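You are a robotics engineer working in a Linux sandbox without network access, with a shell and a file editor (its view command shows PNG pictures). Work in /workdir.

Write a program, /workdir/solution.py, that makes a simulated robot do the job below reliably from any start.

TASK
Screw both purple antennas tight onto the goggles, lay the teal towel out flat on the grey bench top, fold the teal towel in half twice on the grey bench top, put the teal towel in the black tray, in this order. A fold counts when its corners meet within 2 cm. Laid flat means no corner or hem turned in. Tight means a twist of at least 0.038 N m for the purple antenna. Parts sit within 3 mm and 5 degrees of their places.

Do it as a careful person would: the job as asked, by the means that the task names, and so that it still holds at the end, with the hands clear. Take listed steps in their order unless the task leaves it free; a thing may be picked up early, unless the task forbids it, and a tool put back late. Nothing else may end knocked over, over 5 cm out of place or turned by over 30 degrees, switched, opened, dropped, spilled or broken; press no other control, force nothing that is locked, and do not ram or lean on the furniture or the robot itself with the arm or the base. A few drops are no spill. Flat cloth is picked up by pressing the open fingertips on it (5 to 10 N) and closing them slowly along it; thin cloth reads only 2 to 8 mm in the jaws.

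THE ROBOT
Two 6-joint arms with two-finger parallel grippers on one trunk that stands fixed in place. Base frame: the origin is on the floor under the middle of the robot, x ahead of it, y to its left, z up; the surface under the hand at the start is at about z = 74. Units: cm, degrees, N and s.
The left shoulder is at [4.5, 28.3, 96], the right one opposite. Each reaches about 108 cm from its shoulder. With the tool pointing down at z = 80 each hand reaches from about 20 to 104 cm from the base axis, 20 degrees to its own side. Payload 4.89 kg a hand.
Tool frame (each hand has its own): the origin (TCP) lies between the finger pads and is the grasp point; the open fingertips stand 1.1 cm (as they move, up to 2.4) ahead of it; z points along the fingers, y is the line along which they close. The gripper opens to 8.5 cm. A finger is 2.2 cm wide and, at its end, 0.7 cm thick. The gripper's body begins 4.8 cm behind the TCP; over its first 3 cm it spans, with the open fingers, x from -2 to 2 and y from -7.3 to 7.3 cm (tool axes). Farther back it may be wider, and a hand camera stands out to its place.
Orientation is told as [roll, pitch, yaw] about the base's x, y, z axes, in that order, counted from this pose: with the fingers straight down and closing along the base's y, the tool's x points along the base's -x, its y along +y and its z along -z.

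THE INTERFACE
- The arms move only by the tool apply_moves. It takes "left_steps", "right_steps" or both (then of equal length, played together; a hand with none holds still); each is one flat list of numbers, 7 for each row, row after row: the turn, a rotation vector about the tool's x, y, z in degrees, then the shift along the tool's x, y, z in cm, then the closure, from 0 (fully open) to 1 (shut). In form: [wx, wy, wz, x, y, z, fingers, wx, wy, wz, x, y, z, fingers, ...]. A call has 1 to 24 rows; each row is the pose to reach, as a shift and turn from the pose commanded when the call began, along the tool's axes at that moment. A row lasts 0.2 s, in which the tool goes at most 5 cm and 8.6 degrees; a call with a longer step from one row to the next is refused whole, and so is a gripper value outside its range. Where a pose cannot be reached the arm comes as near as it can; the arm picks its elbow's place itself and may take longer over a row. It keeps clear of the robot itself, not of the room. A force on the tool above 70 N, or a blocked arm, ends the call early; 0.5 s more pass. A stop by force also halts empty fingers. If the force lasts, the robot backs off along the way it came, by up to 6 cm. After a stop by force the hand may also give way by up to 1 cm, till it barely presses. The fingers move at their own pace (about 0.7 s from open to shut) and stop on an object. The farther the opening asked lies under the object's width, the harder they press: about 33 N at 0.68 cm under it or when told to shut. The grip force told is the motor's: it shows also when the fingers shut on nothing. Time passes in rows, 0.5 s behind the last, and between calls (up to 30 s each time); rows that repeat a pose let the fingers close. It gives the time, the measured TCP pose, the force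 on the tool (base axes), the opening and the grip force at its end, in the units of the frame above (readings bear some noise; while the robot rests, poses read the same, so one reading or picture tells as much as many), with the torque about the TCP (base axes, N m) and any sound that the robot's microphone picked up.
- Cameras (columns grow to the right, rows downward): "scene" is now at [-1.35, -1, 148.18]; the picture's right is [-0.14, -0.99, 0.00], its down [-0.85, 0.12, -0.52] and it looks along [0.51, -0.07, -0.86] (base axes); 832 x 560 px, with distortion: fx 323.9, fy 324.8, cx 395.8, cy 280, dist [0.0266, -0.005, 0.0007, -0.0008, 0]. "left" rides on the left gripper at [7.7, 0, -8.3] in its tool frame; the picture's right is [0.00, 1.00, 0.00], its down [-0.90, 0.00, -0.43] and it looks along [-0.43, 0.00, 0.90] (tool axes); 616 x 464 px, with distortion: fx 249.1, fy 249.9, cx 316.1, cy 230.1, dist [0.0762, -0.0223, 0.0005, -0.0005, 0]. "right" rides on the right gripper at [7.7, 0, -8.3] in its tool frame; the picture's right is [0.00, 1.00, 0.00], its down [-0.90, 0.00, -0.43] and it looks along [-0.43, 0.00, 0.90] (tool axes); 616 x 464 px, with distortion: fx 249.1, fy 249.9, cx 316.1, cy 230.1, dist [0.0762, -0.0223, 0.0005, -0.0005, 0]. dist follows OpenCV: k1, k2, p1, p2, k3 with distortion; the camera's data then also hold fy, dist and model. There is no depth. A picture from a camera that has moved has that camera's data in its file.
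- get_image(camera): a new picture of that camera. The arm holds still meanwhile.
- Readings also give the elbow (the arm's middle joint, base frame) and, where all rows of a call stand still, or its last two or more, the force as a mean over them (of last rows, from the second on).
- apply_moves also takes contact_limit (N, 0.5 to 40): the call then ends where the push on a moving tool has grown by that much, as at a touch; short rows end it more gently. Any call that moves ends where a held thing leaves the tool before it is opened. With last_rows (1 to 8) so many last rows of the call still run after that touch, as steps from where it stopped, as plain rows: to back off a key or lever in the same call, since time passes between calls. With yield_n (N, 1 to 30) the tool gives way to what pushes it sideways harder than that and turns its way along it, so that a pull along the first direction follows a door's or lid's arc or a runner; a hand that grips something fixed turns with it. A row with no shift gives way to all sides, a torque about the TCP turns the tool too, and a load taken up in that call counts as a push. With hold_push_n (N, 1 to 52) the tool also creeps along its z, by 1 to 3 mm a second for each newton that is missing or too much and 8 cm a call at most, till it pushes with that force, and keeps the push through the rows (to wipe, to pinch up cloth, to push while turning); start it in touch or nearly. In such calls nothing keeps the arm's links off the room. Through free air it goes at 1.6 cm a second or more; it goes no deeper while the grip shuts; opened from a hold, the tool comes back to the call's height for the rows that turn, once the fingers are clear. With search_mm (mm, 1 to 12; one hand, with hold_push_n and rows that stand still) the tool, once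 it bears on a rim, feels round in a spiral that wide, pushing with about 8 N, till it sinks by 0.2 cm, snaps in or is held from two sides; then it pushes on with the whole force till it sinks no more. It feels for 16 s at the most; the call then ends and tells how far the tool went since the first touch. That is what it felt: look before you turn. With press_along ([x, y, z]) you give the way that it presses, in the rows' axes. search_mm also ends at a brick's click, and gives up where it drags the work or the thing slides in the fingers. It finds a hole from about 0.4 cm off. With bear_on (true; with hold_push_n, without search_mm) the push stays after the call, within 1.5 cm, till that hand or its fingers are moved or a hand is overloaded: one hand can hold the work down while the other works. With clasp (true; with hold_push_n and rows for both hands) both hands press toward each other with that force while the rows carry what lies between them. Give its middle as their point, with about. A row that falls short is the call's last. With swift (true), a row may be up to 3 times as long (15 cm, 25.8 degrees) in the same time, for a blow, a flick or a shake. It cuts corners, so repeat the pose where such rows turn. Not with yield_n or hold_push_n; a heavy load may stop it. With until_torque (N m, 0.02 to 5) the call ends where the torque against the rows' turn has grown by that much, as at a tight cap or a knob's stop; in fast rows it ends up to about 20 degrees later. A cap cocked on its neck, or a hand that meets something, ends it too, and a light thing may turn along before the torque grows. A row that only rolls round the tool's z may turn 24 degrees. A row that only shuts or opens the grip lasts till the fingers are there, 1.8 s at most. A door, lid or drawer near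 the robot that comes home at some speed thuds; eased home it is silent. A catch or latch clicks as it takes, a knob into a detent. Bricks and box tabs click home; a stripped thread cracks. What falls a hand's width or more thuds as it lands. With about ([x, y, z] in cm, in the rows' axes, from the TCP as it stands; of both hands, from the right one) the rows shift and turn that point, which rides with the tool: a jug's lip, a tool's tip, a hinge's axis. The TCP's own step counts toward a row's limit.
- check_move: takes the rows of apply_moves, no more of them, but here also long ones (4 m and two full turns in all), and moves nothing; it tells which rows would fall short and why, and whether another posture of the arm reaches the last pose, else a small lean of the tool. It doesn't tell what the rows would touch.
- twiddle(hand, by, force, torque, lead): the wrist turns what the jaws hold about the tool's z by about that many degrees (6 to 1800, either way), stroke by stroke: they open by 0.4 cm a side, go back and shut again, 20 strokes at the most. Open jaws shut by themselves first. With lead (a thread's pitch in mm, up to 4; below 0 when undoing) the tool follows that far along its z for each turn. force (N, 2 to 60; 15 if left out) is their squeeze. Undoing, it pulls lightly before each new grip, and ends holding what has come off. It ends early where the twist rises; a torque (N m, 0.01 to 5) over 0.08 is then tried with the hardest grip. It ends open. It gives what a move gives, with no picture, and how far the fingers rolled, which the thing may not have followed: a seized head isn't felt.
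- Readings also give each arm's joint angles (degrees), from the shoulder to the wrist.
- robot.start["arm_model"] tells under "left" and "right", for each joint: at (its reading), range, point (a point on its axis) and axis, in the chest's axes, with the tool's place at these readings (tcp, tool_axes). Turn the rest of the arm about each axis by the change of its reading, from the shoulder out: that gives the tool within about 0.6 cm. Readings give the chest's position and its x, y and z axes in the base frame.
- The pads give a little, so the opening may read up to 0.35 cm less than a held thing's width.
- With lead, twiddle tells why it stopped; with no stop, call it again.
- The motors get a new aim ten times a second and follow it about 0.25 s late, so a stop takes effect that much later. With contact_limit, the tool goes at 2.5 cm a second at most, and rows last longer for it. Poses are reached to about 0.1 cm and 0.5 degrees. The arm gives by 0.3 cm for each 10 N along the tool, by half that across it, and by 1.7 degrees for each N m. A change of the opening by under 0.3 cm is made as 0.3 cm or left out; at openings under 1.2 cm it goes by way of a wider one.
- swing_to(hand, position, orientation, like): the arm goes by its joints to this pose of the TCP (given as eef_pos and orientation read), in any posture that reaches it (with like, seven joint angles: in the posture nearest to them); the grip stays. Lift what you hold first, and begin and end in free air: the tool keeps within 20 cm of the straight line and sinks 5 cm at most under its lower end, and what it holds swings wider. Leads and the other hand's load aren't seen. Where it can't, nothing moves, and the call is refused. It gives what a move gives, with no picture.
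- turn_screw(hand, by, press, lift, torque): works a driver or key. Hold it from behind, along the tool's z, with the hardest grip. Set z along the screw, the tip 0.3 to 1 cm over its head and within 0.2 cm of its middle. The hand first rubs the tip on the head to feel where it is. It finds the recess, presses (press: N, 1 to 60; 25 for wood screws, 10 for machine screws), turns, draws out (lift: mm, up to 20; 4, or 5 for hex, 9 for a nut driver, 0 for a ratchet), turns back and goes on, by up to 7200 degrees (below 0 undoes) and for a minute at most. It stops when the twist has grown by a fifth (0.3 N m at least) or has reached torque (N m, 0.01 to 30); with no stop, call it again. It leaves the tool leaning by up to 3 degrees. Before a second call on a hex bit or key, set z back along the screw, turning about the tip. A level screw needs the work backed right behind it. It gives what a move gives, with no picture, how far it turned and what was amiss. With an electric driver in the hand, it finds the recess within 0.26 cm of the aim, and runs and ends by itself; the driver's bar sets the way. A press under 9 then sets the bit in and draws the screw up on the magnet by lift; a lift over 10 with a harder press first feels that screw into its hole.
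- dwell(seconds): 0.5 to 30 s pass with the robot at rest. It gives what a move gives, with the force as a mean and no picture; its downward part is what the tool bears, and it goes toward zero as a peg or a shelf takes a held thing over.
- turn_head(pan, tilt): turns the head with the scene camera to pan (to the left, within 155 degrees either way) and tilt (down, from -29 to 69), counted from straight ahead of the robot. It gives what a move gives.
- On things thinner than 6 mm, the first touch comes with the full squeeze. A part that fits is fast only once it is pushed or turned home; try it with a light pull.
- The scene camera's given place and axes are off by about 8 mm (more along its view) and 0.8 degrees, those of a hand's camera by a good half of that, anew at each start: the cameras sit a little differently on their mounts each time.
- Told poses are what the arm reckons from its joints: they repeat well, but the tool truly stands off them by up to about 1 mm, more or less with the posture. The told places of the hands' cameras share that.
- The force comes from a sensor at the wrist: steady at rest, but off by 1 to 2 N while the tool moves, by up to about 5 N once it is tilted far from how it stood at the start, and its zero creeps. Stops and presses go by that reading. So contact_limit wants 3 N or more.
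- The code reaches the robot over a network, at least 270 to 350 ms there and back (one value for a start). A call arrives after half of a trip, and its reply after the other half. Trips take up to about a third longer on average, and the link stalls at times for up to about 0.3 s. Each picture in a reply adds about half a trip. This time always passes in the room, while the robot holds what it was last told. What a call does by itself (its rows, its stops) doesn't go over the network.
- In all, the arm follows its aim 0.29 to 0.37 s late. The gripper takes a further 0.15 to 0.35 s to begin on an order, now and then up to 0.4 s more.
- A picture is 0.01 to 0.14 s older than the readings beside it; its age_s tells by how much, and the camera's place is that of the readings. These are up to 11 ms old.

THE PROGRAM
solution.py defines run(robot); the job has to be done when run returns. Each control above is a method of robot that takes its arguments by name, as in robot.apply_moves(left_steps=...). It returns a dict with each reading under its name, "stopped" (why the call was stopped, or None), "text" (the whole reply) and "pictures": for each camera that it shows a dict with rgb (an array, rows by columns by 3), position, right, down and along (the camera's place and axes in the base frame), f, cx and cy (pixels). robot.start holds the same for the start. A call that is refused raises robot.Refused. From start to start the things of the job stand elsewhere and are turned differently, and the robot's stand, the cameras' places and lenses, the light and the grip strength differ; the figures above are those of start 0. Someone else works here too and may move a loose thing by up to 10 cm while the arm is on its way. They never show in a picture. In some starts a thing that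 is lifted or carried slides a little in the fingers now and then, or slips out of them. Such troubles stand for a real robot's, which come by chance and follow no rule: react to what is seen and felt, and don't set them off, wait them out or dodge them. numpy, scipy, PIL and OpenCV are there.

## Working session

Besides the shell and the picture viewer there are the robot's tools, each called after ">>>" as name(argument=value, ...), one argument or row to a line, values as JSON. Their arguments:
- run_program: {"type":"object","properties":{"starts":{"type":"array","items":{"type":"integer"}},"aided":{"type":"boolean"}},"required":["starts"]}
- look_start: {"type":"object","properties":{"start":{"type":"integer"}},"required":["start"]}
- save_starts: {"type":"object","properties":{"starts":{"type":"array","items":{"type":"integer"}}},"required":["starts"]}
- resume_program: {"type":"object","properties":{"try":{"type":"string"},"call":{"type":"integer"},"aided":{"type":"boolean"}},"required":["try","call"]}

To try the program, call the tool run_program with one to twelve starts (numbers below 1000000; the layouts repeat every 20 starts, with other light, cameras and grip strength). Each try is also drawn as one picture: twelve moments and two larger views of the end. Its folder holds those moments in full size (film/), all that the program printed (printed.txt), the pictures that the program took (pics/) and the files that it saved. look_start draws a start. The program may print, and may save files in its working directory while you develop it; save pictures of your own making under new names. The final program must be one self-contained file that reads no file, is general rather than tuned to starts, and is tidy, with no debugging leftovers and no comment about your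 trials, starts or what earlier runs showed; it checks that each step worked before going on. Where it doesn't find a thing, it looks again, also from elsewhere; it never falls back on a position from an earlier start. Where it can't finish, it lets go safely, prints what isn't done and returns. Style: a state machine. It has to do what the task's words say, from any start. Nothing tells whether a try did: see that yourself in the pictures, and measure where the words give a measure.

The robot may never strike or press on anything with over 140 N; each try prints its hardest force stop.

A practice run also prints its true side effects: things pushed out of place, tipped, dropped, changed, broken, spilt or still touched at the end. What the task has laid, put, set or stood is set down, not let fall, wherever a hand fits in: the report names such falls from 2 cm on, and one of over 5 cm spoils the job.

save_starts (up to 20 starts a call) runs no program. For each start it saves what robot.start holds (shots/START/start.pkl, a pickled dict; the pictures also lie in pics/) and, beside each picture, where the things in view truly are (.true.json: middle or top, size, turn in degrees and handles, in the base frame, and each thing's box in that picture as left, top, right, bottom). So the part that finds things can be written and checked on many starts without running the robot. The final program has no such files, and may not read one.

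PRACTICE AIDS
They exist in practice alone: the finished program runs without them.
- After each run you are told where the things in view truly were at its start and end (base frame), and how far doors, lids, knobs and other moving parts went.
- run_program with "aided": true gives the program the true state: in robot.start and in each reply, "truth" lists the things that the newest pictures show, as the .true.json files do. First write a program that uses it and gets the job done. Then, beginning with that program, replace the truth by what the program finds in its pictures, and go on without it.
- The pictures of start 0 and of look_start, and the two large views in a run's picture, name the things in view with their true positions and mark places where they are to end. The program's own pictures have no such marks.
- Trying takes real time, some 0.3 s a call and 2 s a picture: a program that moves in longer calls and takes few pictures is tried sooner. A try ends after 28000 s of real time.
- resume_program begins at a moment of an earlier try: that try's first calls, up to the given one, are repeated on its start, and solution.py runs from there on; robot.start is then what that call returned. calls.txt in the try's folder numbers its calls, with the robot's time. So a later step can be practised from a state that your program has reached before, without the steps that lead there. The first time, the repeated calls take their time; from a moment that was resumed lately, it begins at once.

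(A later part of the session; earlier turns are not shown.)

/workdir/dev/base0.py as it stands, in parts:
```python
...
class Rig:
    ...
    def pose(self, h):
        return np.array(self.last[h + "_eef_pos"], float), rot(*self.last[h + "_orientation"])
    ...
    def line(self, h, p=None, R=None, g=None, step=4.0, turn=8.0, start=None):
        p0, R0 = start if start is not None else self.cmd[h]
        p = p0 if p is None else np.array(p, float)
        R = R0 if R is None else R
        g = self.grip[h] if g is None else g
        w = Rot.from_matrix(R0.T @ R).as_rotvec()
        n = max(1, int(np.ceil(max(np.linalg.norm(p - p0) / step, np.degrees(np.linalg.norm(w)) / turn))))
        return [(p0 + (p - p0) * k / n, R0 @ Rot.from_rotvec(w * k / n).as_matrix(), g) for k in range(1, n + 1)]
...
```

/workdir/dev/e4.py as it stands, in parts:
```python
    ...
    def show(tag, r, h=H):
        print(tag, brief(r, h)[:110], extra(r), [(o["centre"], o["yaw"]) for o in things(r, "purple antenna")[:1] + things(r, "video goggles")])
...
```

View /workdir/v/a.png

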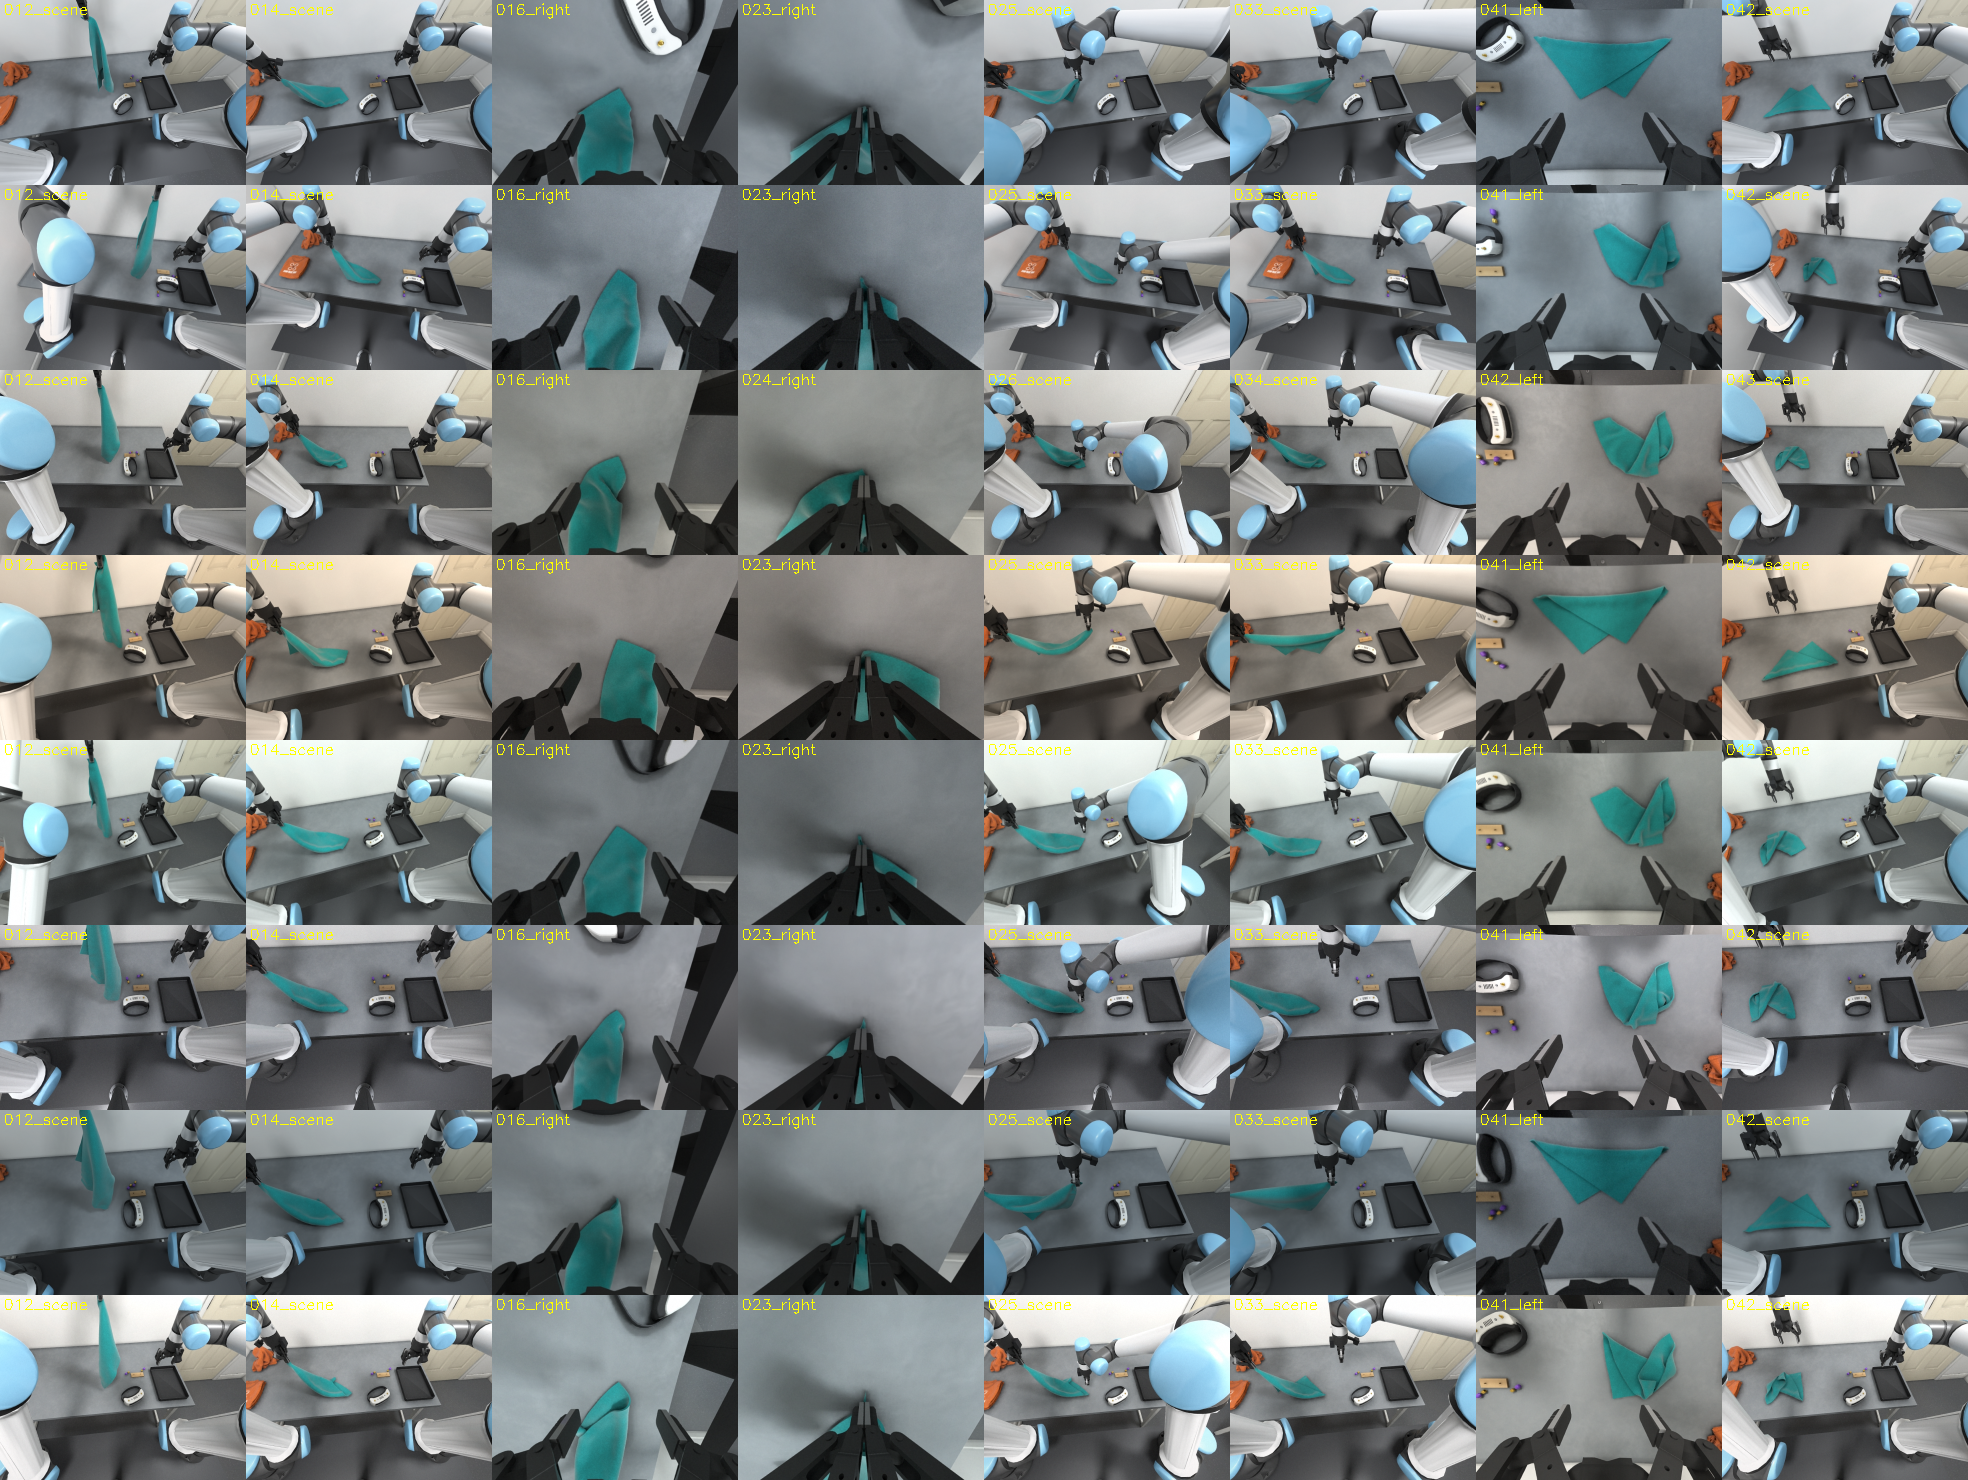

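```bash
cd /workdir; python3 -c "
import cv2,glob,numpy as np
rows=[]
for s in (0,3,1,2,4,5):
    fs=sorted(glob.glob(f'runs/007_start{s}/pics/0[12]*_right.png'))
    a=cv2.imread(fs[0])[170:370,216:416]; b=cv2.imread(fs[1])[200:400,216:416]
    rows.append(np.vstack([cv2.resize(x,(280,280),interpolation=cv2.INTER_CUBIC) for x in (a,b)]))
cv2.imwrite('v/a.png',cv2.convertScaleAbs(np.hstack(rows),alpha=1.5))
"; grep -h "stopped stopped" runs/007_start2/printed.txt | cut -c1-300; sed -n 1,12p runs/007_start1/calls.txt
```

```text
closed t 12.0 pos [46.74, 21.46, 76.79] ori [0.3, -0.2, -53.7] F [-0.3, -0.1, 2.7] T [-0.03, 0.06, 0.0] w 0.76 gf 0.3 stopped stopped in 
1 1.9 s apply_moves
2 4.5 s apply_moves
3 6.1 s apply_moves
4 8.3 s apply_moves
5 12.5 s apply_moves
6 14.7 s apply_moves
7 17.4 s apply_moves
8 19.3 s dwell
9 19.8 s get_image
10 24.3 s apply_moves
11 24.7 s get_image
12 28.3 s apply_moves
```

View /workdir/v/a.png

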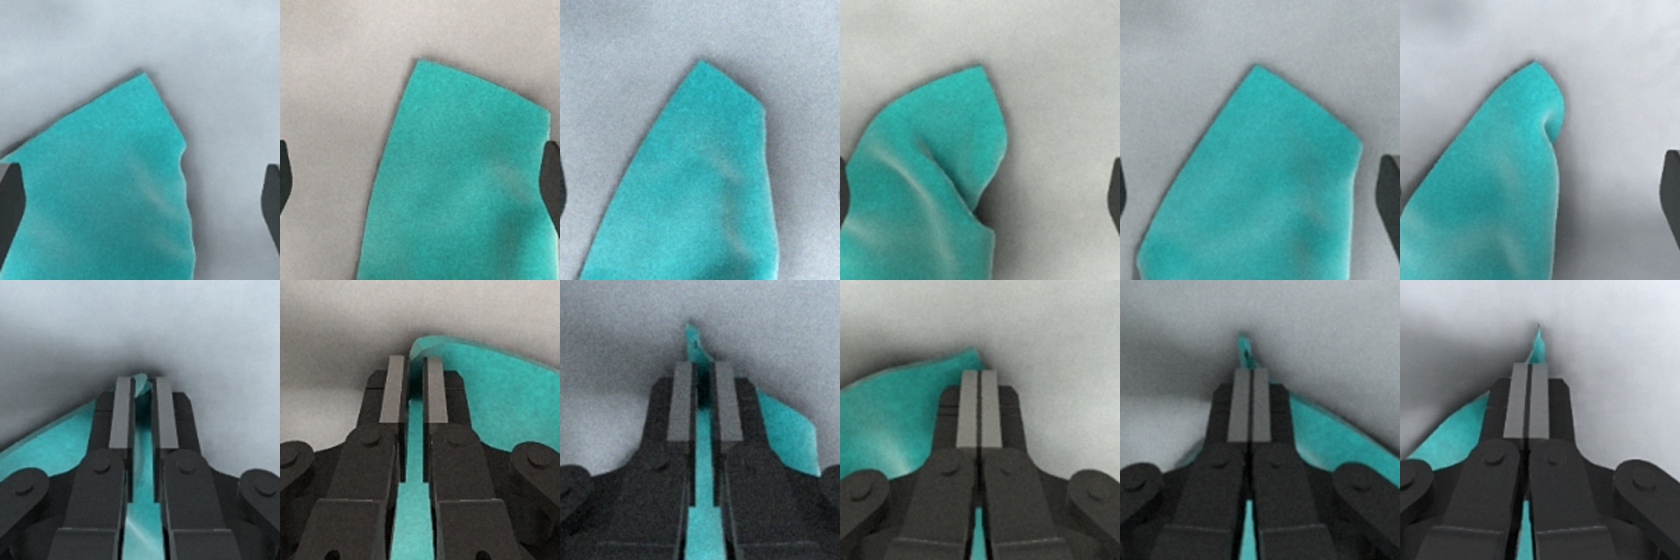

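```bash
cd /workdir; cat > dev/col.py <<'EOF'
import pickle,cv2,numpy as np
def chroma(rgb):
    im=cv2.GaussianBlur(rgb.astype(np.float32),(0,0),0.8)+6
    lg=np.log(im); a=lg[...,0]-lg[...,1]; b=lg[...,2]-lg[...,1]; v=im.mean(2)
    grey=(np.hypot(a,b)<0.3)&(v>60)&(v<235)
    return a-np.median(a[grey]), b-np.median(b[grey]), v, (np.median(a[grey]),np.median(b[grey]),np.median(v[grey]))
H=np.zeros((500,500)); W=[]
for s in range(20):
    d=pickle.load(open(f'shots/{s}/start.pkl','rb'))
    for c,p in d['pictures'].items():
        a,b,v,w=chroma(p['rgb']); W.append(w); m=v>35
        H+=np.histogram2d(b[m],a[m],500,[[-2,2],[-2,2]])[0]
W=np.array(W); print(W.min(0),W.max(0))
im=cv2.applyColorMap(np.clip(np.log1p(H)*40,0,255).astype(np.uint8),cv2.COLORMAP_INFERNO); im=cv2.resize(im,(900,900))
for k in range(-4,5):
    x=int(450+k*112.5); cv2.line(im,(x,0),(x,900),(80,80,80)); cv2.line(im,(0,x),(900,x),(80,80,80)); cv2.putText(im,str(k/2),(x,12),0,0.4,(255,255,255)); cv2.putText(im,str(k/2),(0,x),0,0.4,(255,255,255))
cv2.imwrite('v/a.png',im)
EOF
python3 dev/col.py
```

```text
[-9.088516e-02 -7.192373e-02  1.028208e+02] [9.4834328e-02 6.4757824e-02 1.6043376e+02]
```

View /workdir/v/a.png

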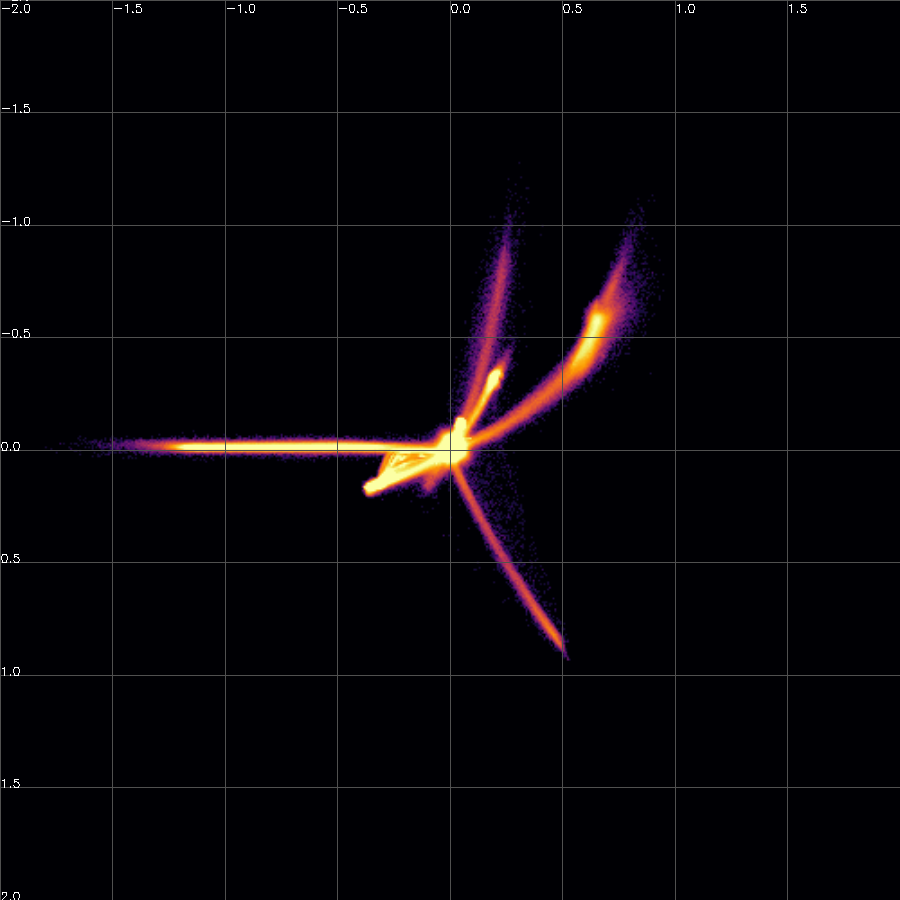

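```bash
cd /workdir; python3 -c "
import cv2,pickle,numpy as np
ims=[]
for s,c in ((0,'left'),(0,'right'),(6,'left'),(9,'left'),(13,'left'),(14,'left')):
    p=pickle.load(open(f'shots/{s}/start.pkl','rb'))['pictures'][c]
    print(p['f'],p['cx'],p['cy'],p['dist'],p['rgb'].shape)
    d=pickle.load(open(f'shots/{s}/start.pkl','rb')); print(p['position']-np.array(d[c+'_eef_pos']),p['along'],d[c+'_orientation'])
    im=p['rgb'][220:464,116:516,::-1]
    ims.append(cv2.resize(im,(700,427),interpolation=cv2.INTER_CUBIC))
cv2.imwrite('v/a.png',np.vstack([np.hstack(ims[i:i+2]) for i in (0,2,4)]))
for s in range(20):
    d=pickle.load(open(f'shots/{s}/start.pkl','rb')); p=d['pictures']['left']; q=d['pictures']['scene']; print(s,p['f'],p['rgb'].shape,(p['position']-np.array(d['left_eef_pos'])).round(1),p['along'],'|',q['f'],q['rgb'].shape,q['position'])
"
```

```text
249.1 316.1 230.1 [ 0.0762 -0.0223  0.0005 -0.0005  0.    ] (464, 616, 3)
[-7.67 -0.04  8.32] [ 0.4298  0.0015 -0.9029] [0.0, 0.0, 0.0]
249.1 316.1 230.1 [ 0.0762 -0.0223  0.0005 -0.0005  0.    ] (464, 616, 3)
[-7.66 -0.07  8.31] [ 0.4292  0.0013 -0.9032] [0.0, 0.0, 0.0]
249.1 316.1 230.1 [ 0.0762 -0.0223  0.0005 -0.0005  0.    ] (464, 616, 3)
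[-7.66 -0.05  8.32] [ 4.298e-01 -3.000e-04 -9.029e-01] [0.0, 0.0, 0.0]
249.1 316.1 230.1 [ 0.0762 -0.0223  0.0005 -0.0005  0.    ] (464, 616, 3)
[-7.71 -0.05  8.32] [ 4.295e-01  7.000e-04 -9.031e-01] [0.0, 0.0, 0.0]
249.1 316.1 230.1 [ 0.0762 -0.0223  0.0005 -0.0005  0.    ] (464, 616, 3)
[-7.65 -0.01  8.3 ] [ 4.299e-01  1.000e-04 -9.028e-01] [0.0, 0.0, 0.0]
249.1 316.1 230.1 [ 0.0762 -0.0223  0.0005 -0.0005  0.    ] (464, 616, 3)
[-7.53  0.04  7.97] [ 4.286e-01 -4.000e-04 -9.035e-01] [0.0, 0.1, 0.0]
0 249.1 (464, 616, 3) [-7.7 -0.   8.3] [ 0.4298  0.0015 -0.9029] | 323.9 (560, 832, 3) [ -1.35  -1.   148.18]
1 249.1 (464, 616, 3) [-7.7 -0.   8.3] [ 4.302e-01 -7.000e-04 -9.027e-01] | 318.0 (560, 832, 3) [ -1.28   0.99 148.24]
2 249.1 (464, 616, 3) [-7.7  0.   8.3] [ 0.4306  0.0018 -0.9026] | 333.0 (560, 832, 3) [-6.7000e-01  8.0000e-02  1.4885e+02]
3 249.1 (464, 616, 3) [-7.7 -0.   8.3] [ 4.302e-01  1.000e-04 -9.028e-01] | 387.9 (560, 832, 3) [ -0.63  -1.55 149.07]
4 249.1 (464, 616, 3) [-7.6  0.   8.3] [ 0.4288  0.0023 -0.9034] | 366.4 (560, 832, 3) [ -0.61  -1.84 149.19]
5 249.1 (464, 616, 3) [-7.7  0.   8.4] [ 4.308e-01  4.000e-04 -9.024e-01] | 419.8 (560, 832, 3) [ -2.34  -0.27 147.26]
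6 249.1 (464, 616, 3) [-7.7 -0.1  8.3] [ 4.298e-01 -3.000e-04 -9.029e-01] | 438.8 (560, 832, 3) [ -1.29  -0.7  148.21]
7 249.1 (464, 616, 3) [-7.7  0.1  8.3] [ 4.306e-01  2.000e-04 -9.025e-01] | 372.8 (560, 832, 3) [ -0.94  -0.69 148.56]
8 249.1 (464, 616, 3) [-7.7 -0.1  8.3] [ 0.4294  0.0015 -0.9031] | 364.7 (560, 832, 3) [ -0.84  -0.37 148.66]
9 249.1 (464, 616, 3) [-7.7 -0.   8.3] [ 4.295e-01  7.000e-04 -9.031e-01] | 439.1 (560, 832, 3) [ -0.73  -0.74 148.64]
10 249.1 (464, 616, 3) [-7.6  0.   8.1] [ 4.293e-01  1.000e-04 -9.032e-01] | 388.7 (560, 832, 3) [ -0.57  -0.91 149.03]
11 249.1 (464, 616, 3) [-7.7 -0.   8.3] [ 4.315e-01 -7.000e-04 -9.021e-01] | 386.3 (560, 832, 3) [ -0.69  -2.36 149.25]
12 249.1 (464, 616, 3) [-7.6  0.   8.3] [ 4.289e-01 -9.000e-04 -9.034e-01] | 326.5 (560, 832, 3) [-1.2900e+00  6.0000e-02  1.4816e+02]
13 249.1 (464, 616, 3) [-7.7 -0.   8.3] [ 4.299e-01  1.000e-04 -9.028e-01] | 388.5 (560, 832, 3) [ -0.84  -0.83 148.69]
14 249.1 (464, 616, 3) [-7.5  0.   8. ] [ 4.286e-01 -4.000e-04 -9.035e-01] | 327.1 (560, 832, 3) [ -0.53  -2.17 149.39]
15 249.1 (464, 616, 3) [-7.7 -0.   8.3] [ 4.306e-01  1.000e-04 -9.026e-01] | 421.7 (560, 832, 3) [ -1.42  -1.1  148.12]
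16 249.1 (464, 616, 3) [-7.7  0.   8.3] [ 4.299e-01  5.000e-04 -9.029e-01] | 391.0 (560, 832, 3) [ -1.5    0.95 148.03]
17 249.1 (464, 616, 3) [-7.7  0.   8.4] [ 0.4292 -0.0017 -0.9032] | 347.0 (560, 832, 3) [ -1.18  -0.68 148.31]
18 249.1 (464, 616, 3) [-7.7  0.   8.3] [ 0.43   -0.0016 -0.9028] | 436.2 (560, 832, 3) [ -0.47  -2.37 149.55]
19 249.1 (464, 616, 3) [-7.7 -0.1  8.3] [ 0.4308 -0.0013 -0.9024] | 321.9 (560, 832, 3) [ -0.62   0.4  148.92]
```

View /workdir/v/a.png

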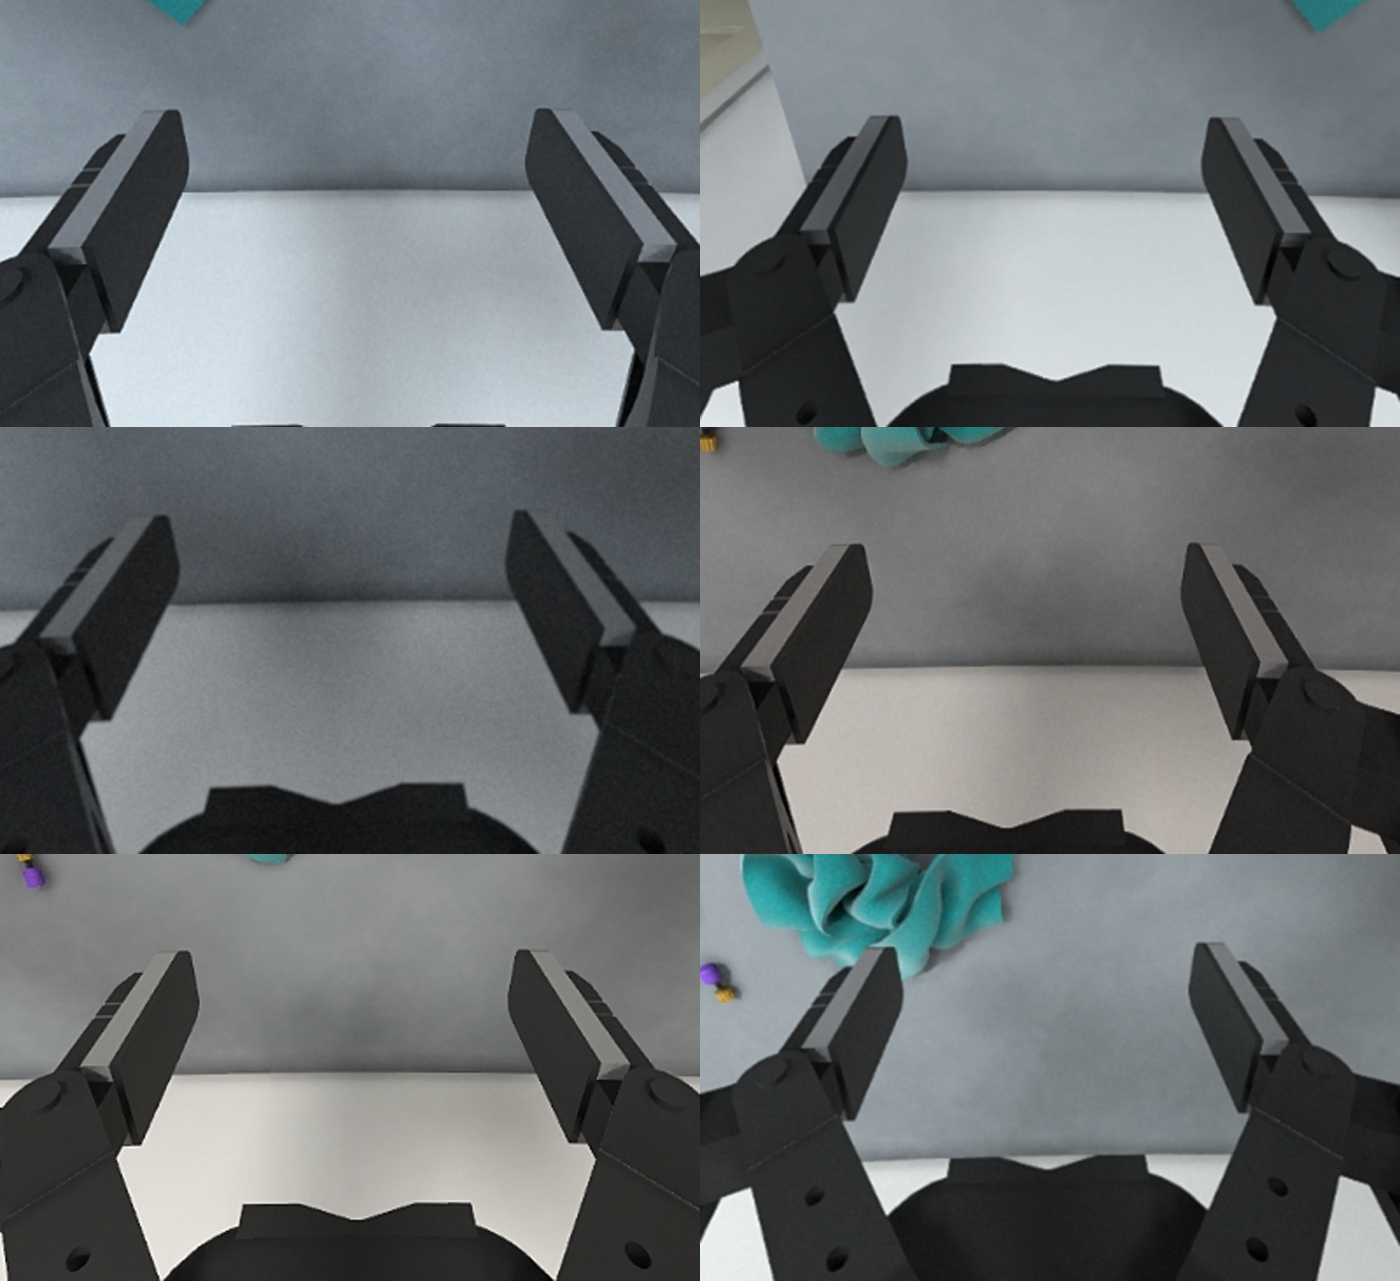

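```bash
cd /workdir; mkdir -p src; cat > src/a_head.py <<'EOF'
"""Screw two antennas onto video goggles, then spread, fold and stow a towel.

Lengths are in cm, angles in degrees, forces in N; places are in the base frame.
"""
import cv2
import numpy as np
from scipy import ndimage, optimize
from scipy.spatial.transform import Rotation

LEFT, RIGHT = "left", "right"
HANDS = (LEFT, RIGHT)
SIDE = {LEFT: 1.0, RIGHT: -1.0}
UP = np.array([0.0, 0.0, 1.0])
FINGERS_DOWN = np.diag([-1.0, 1.0, -1.0])

# The gripper.
JAW_MAX = 8.5
PAD_HALF_WIDTH = 1.1
TIP_OPEN, TIP_SHUT = 1.1, 2.4


class Setback(Exception):
    """A step did not work; the state machine decides how to go on."""


# ---------------------------------------------------------------- geometry

def wrap(angle, period=360.0):
    return (angle + period / 2) % period - period / 2


def norm(v):
    return float(np.linalg.norm(v))


def unit(v):
    return np.asarray(v, float) / max(norm(v), 1e-9)


def azimuth(v):
    return float(np.degrees(np.arctan2(v[1], v[0])))


def heading(angle):
    return np.array([np.cos(np.radians(angle)), np.sin(np.radians(angle))])


def at(xy, z):
    return np.array([xy[0], xy[1], z], float)


def turn(axis, angle):
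    return Rotation.from_rotvec(unit(axis) * angle, degrees=True).as_matrix()


def attitude(yaw=0.0, tilt=0.0, toward=0.0):
    """Tool axes: turned by yaw, the fingers tilted from straight down toward an azimuth."""
    return turn(at(heading(toward - 90.0), 0.0), tilt) @ turn(UP, yaw) @ FINGERS_DOWN


def split_attitude(axes):
    """The yaw and the tilt (a level rotation vector) that make up these tool axes."""
    axis = np.cross(UP, -axes[:, 2])
    tilt = unit(axis) * np.degrees(np.arctan2(norm(axis), -axes[2, 2]))
    level = Rotation.from_rotvec(-tilt, degrees=True).as_matrix() @ axes @ FINGERS_DOWN
    return azimuth(level[:, 0]), tilt


def tip_length(opening):
    """How far the fingertips stand ahead of the TCP."""
    return TIP_SHUT - (TIP_SHUT - TIP_OPEN) * (opening / JAW_MAX) ** 2.2

EOF
cat > src/b_view.py <<'EOF'

# ---------------------------------------------------------------- pictures

# Each paint as a direction in the plane of (log R/G, log B/G), with the spread
# of that direction and the least strength that counts.
PAINTS = {
    "teal": (181.0, 13.0, 0.30),
    "purple": (61.0, 20.0, 0.40),
    "gold": (-77.0, 10.0, 0.38),
    "wood": (-57.0, 11.0, 0.24),
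    "orange": (-40.0, 14.0, 0.50),
}


class View:
    """A picture with its camera; mount corrects the camera's told pose."""

    def __init__(self, picture, mount=None):
        self.rgb = picture["rgb"]
        self.lens = np.array([[picture["f"], 0, picture["cx"]],
                              [0, picture.get("fy", picture["f"]), picture["cy"]], [0, 0, 1.0]])
        self.dist = np.array(picture.get("dist", np.zeros(5)), float)
        told = np.column_stack([picture["right"], picture["down"], picture["along"]])
        self.axes = Rotation.from_matrix(told).as_matrix()
        self.position = np.array(picture["position"], float)
        if mount is not None:
            self.position = self.position + self.axes @ mount[:3]
            self.axes = self.axes @ Rotation.from_rotvec(mount[3:], degrees=True).as_matrix()
        smooth = cv2.GaussianBlur(self.rgb.astype(np.float32), (0, 0), 0.8) + 6.0
        self.light = smooth.mean(axis=2)
        self.chroma = np.log(smooth[..., [0, 2]] / smooth[..., 1:2])
        grey = (np.linalg.norm(self.chroma, axis=2) < 0.25) & (self.light > 55) & (self.light < 235)
        self.grey = 120.0
        if grey.sum() > 2000:
            self.chroma -= np.median(self.chroma[grey], axis=0)
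            self.grey = float(np.median(self.light[grey]))

    def pixels(self, in_camera):
        """Pixels of points given in the camera's own axes."""
        depth = np.maximum(in_camera[..., 2], 1e-3)
        x, y = in_camera[..., 0] / depth, in_camera[..., 1] / depth
        k1, k2, p1, p2, k3 = self.dist
        r2 = np.minimum(x * x + y * y, 3.5)
        gain = 1 + r2 * (k1 + r2 * (k2 + r2 * k3))
        u = x * gain + 2 * p1 * x * y + p2 * (r2 + 2 * x * x)
        v = y * gain + 2 * p2 * x * y + p1 * (r2 + 2 * y * y)
        return np.stack([u, v], axis=-1) * np.diag(self.lens)[:2] + self.lens[:2, 2]

    def project(self, points):
        return self.pixels((np.asarray(points, float) - self.position) @ self.axes)

    def rays(self, pixels):
        flat = cv2.undistortPoints(np.array(pixels, float).reshape(-1, 1, 2), self.lens, self.dist)
        return np.column_stack([flat.reshape(-1, 2), np.ones(len(flat))]) @ self.axes.T

    def on_plane(self, pixels, z):
        """The places (x, y) at height z that these pixels show."""
        rays = self.rays(pixels)
        reach = (z - self.position[2]) / np.minimum(rays[:, 2:], -1e-3)
        return (self.position + rays * reach)[:, :2]

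    def paint(self, name):
        direction, spread, least = PAINTS[name]
        a, b = self.chroma[..., 0], self.chroma[..., 1]
        off = np.abs(wrap(np.degrees(np.arctan2(b, a)) - direction))
        return (off < spread) & (np.hypot(a, b) > least) & (self.light > 0.2 * self.grey)

    def blobs(self, name, least):
        """The pixels (column, row) of each patch of a paint, the largest first."""
        mask = cv2.morphologyEx(self.paint(name).astype(np.uint8), cv2.MORPH_CLOSE, np.ones((3, 3), np.uint8))
        labels, count = ndimage.label(ndimage.binary_fill_holes(mask))
        sizes = np.bincount(labels.ravel())
        order = sorted((k for k in range(1, count + 1) if sizes[k] >= least), key=lambda k: -sizes[k])
        return [np.argwhere(labels == k)[:, ::-1].astype(float) for k in order]


def sample(image, pixels):
    """Values of an image between its pixels."""
    return ndimage.map_coordinates(image, [pixels[..., 1], pixels[..., 0]], order=1, mode="nearest")


def pad_outline(opening):
    """Points on the rims of the two open pads, with the way out of the pad, in the tool frame."""
    points, outward = [], []
    for y in (-opening / 2, opening / 2):
        for x in np.linspace(-0.75, 0.75, 10):
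            points.append((x, y, TIP_OPEN))
            outward.append((0, 0, 1))
        for z in np.linspace(TIP_OPEN - 3.3, TIP_OPEN - 0.5, 10):
            points += [(-PAD_HALF_WIDTH, y, z), (PAD_HALF_WIDTH, y, z)]
            outward += [(-1, 0, 0), (1, 0, 0)]
    return np.array(points, float), np.array(outward, float)


def fit_mount(view, tcp, axes, opening):
    """The hand camera's mounting error (shift, turn) from where it sees the pads; also the fit's contrast."""
    points, outward = pad_outline(opening)
    rim = (points @ axes.T + tcp - view.position) @ view.axes
    beyond = rim + 0.01 * outward @ axes.T @ view.axes
    along = view.pixels(rim + 0.01 * np.cross(outward, (0, 1, 0)) @ axes.T @ view.axes) - view.pixels(rim)
    normal = np.stack([-along[:, 1], along[:, 0]], axis=1) / np.linalg.norm(along, axis=1, keepdims=True)
    normal *= np.sign(np.sum(normal * (view.pixels(beyond) - view.pixels(rim)), axis=1))[:, None]

    def contrast(pixels, image, step):
        inside, outside = sample(image, pixels - step * normal), sample(image, pixels + step * normal)
        return (outside - inside) / (outside + inside)

    steps = np.arange(-1.5, 1.51, 0.1)
    shifts = np.stack(np.meshgrid(steps[3:-3], steps[3:-3], steps, indexing="ij"), axis=-1).reshape(-1, 3)
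    scores = np.minimum(contrast(view.pixels(rim - shifts[:, None]), view.light, 2.5), 0.3).mean(axis=1)
    mount = np.concatenate([shifts[np.argmax(scores)], np.zeros(3)])

    def seen(m):
        return view.pixels((rim - m[:3]) @ Rotation.from_rotvec(m[3:], degrees=True).as_matrix())

    offsets = np.arange(-4.0, 4.01, 0.1)
    for _ in range(2):
        probes = seen(mount) + offsets[:, None, None] * normal
        slope = sample(view.light, probes + normal) - sample(view.light, probes - normal)
        edges = probes[np.argmax(slope, axis=0), np.arange(len(rim))]
        mount = optimize.least_squares(
            lambda m: np.concatenate([np.sum((seen(m) - edges) * normal, axis=1) / 0.3, m[3:] / (0.15, 0.15, 0.5)]),
            mount, loss="soft_l1").x
    misfit = np.abs(np.sum((seen(mount) - edges) * normal, axis=1))
    return mount, float(np.mean(misfit < 0.8))

EOF
cat > dev/t_mount.py <<'EOF'
import pickle,time
exec(open('src/a_head.py').read()); exec(open('src/b_view.py').read())
M=[]
for s in range(20):
    d=pickle.load(open(f'shots/{s}/start.pkl','rb'))
    for c in HANDS:
        v=View(d['pictures'][c]); t=time.time()
        Rm=np.array([[0,1,0],[-0.903,0,-0.430],[-0.430,0,0.903]]).T; Rm=Rotation.from_matrix(Rm).as_matrix()
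        axes=v.axes@Rm.T; tcp=v.position-axes@np.array([7.67,0,-8.32])
        m,q=fit_mount(v,tcp,axes,8.52); M.append(m)
        if s<6 or q<0.85: print(s,c,m.round(2),round(q,2),round(time.time()-t,2))
M=np.array(M); print(M.mean(0).round(2),M.std(0).round(2))
EOF
python3 dev/t_mount.py
```

```text
0 left [-0.17  0.11  0.94  0.02  0.08  0.22] 0.6 0.2
0 right [-0.1  -0.39 -0.63  0.07 -0.05 -0.3 ] 0.55 0.13
1 left [-0.04  0.46  0.45  0.01 -0.05 -0.13] 0.6 0.12
1 right [-0.1   0.36  1.12  0.02  0.07 -0.05] 0.6 0.12
2 left [-0.04 -0.28 -0.96  0.13  0.02  0.08] 0.57 0.12
2 right [ 0.04  0.02  0.44  0.05  0.01 -0.16] 0.58 0.12
3 left [ 0.14  0.42  0.29  0.04 -0.02 -0.03] 0.6 0.12
3 right [ 0.18  0.46 -0.04  0.05 -0.05 -0.12] 0.57 0.12
4 left [-0.13 -0.29  0.51  0.1  -0.02 -0.15] 0.57 0.12
4 right [0.32 0.02 0.05 0.05 0.05 0.19] 0.63 0.11
5 left [ 0.55  0.19 -0.21  0.05  0.01 -0.17] 0.57 0.12
5 right [ 0.34  0.26  0.52  0.03 -0.02 -0.12] 0.57 0.12
6 left [0.25 0.59 0.6  0.02 0.03 0.92] 0.6 0.12
6 right [ 0.23 -0.04  0.27  0.08  0.   -0.11] 0.6 0.12
7 left [-0.36  0.2  -0.46  0.09 -0.07 -0.53] 0.53 0.12
7 right [-0.   -0.09  0.68  0.05 -0.07 -0.42] 0.55 0.16
8 left [-0.71  0.43 -0.08  0.06 -0.07 -0.57] 0.52 0.12
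8 right [ 0.37  0.47 -0.02  0.04  0.02  0.08] 0.58 0.12
9 left [ 0.65 -0.23 -0.08  0.12  0.09  0.49] 0.53 0.13
9 right [-0.2   0.57  0.42 -0.   -0.13 -0.51] 0.58 0.12
10 left [ 0.69  0.03 -0.99  0.11  0.08  0.32] 0.53 0.13
10 right [-0.05  0.21  0.43  0.06 -0.   -0.07] 0.6 0.13
11 left [-0.1   0.06  1.43  0.03  0.   -0.18] 0.6 0.12
11 right [0.04 0.57 0.87 0.   0.01 0.26] 0.6 0.12
12 left [-0.22  0.18  0.16  0.05  0.    0.03] 0.58 0.12
12 right [-0.37  0.11 -0.88  0.11  0.06  0.11] 0.6 0.13
13 left [-0.07  0.25 -0.01  0.04  0.05  0.2 ] 0.58 0.12
13 right [-0.64  0.55 -0.28  0.06  0.05  0.22] 0.55 0.12
14 left [ 0.16  0.22 -0.98  0.07  0.15  1.11] 0.53 0.14
14 right [-0.31 -0.31  0.24  0.14  0.03 -0.2 ] 0.45 0.13
15 left [0.26 0.12 0.09 0.02 0.01 0.33] 0.57 0.16
15 right [-0.35  0.53  0.68 -0.04 -0.25 -0.54] 0.58 0.12
16 left [ 0.14 -0.39  0.27  0.06  0.03  0.26] 0.6 0.12
16 right [-0.06 -0.23  1.63  0.03 -0.16 -0.23] 0.6 0.13
17 left [-0.24 -0.19 -0.3   0.07  0.01  0.22] 0.58 0.12
17 right [-0.11  0.28 -0.14  0.04 -0.06 -0.3 ] 0.55 0.12
18 left [ 0.38  0.03 -0.62  0.07 -0.01 -0.24] 0.53 0.13
18 right [ 0.34 -0.12 -0.74  0.08 -0.01  0.04] 0.53 0.13
19 left [ 0.21  0.23  0.73  0.02 -0.    0.07] 0.6 0.14
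19 right [0.28 0.51 0.37 0.01 0.14 0.55] 0.58 0.13
[ 0.03  0.15  0.14  0.05 -0.    0.01] [0.31 0.29 0.63 0.04 0.07 0.36]
```

```bash
cd /workdir; cat > dev/t_mount2.py <<'EOF'
import pickle,time
exec(open('src/a_head.py').read()); exec(open('src/b_view.py').read())
ims=[]
for s,c in ((0,'right'),(13,'left'),(2,'left')):
    d=pickle.load(open(f'shots/{s}/start.pkl','rb'))
    v=View(d['pictures'][c])
    Rm=np.array([[0,1,0],[-0.903,0,-0.430],[-0.430,0,0.903]]).T; Rm=Rotation.from_matrix(Rm).as_matrix()
    axes=v.axes@Rm.T; tcp=v.position-axes@np.array([7.67,0,-8.32])
    m,q=fit_mount(v,tcp,axes,8.52)
    v2=View(d['pictures'][c],m); px=v2.project(pad_outline(8.52)[0]@axes.T+tcp)
    x0,y0=int(px[px[:,0]>316,0].min())-15,int(px[:,1].min())-25
    im=cv2.resize(cv2.convertScaleAbs(v.rgb[y0:y0+150,x0:x0+100,::-1],alpha=1.6),None,fx=5,fy=5,interpolation=cv2.INTER_CUBIC)
    for u in px: cv2.circle(im,(int((u[0]-x0+.5)*5),int((u[1]-y0+.5)*5)),2,(0,0,255),-1)
    ims.append(im)
cv2.imwrite('v/a.png',np.hstack(ims))
EOF
python3 dev/t_mount2.py
```

```text
(no output)
```

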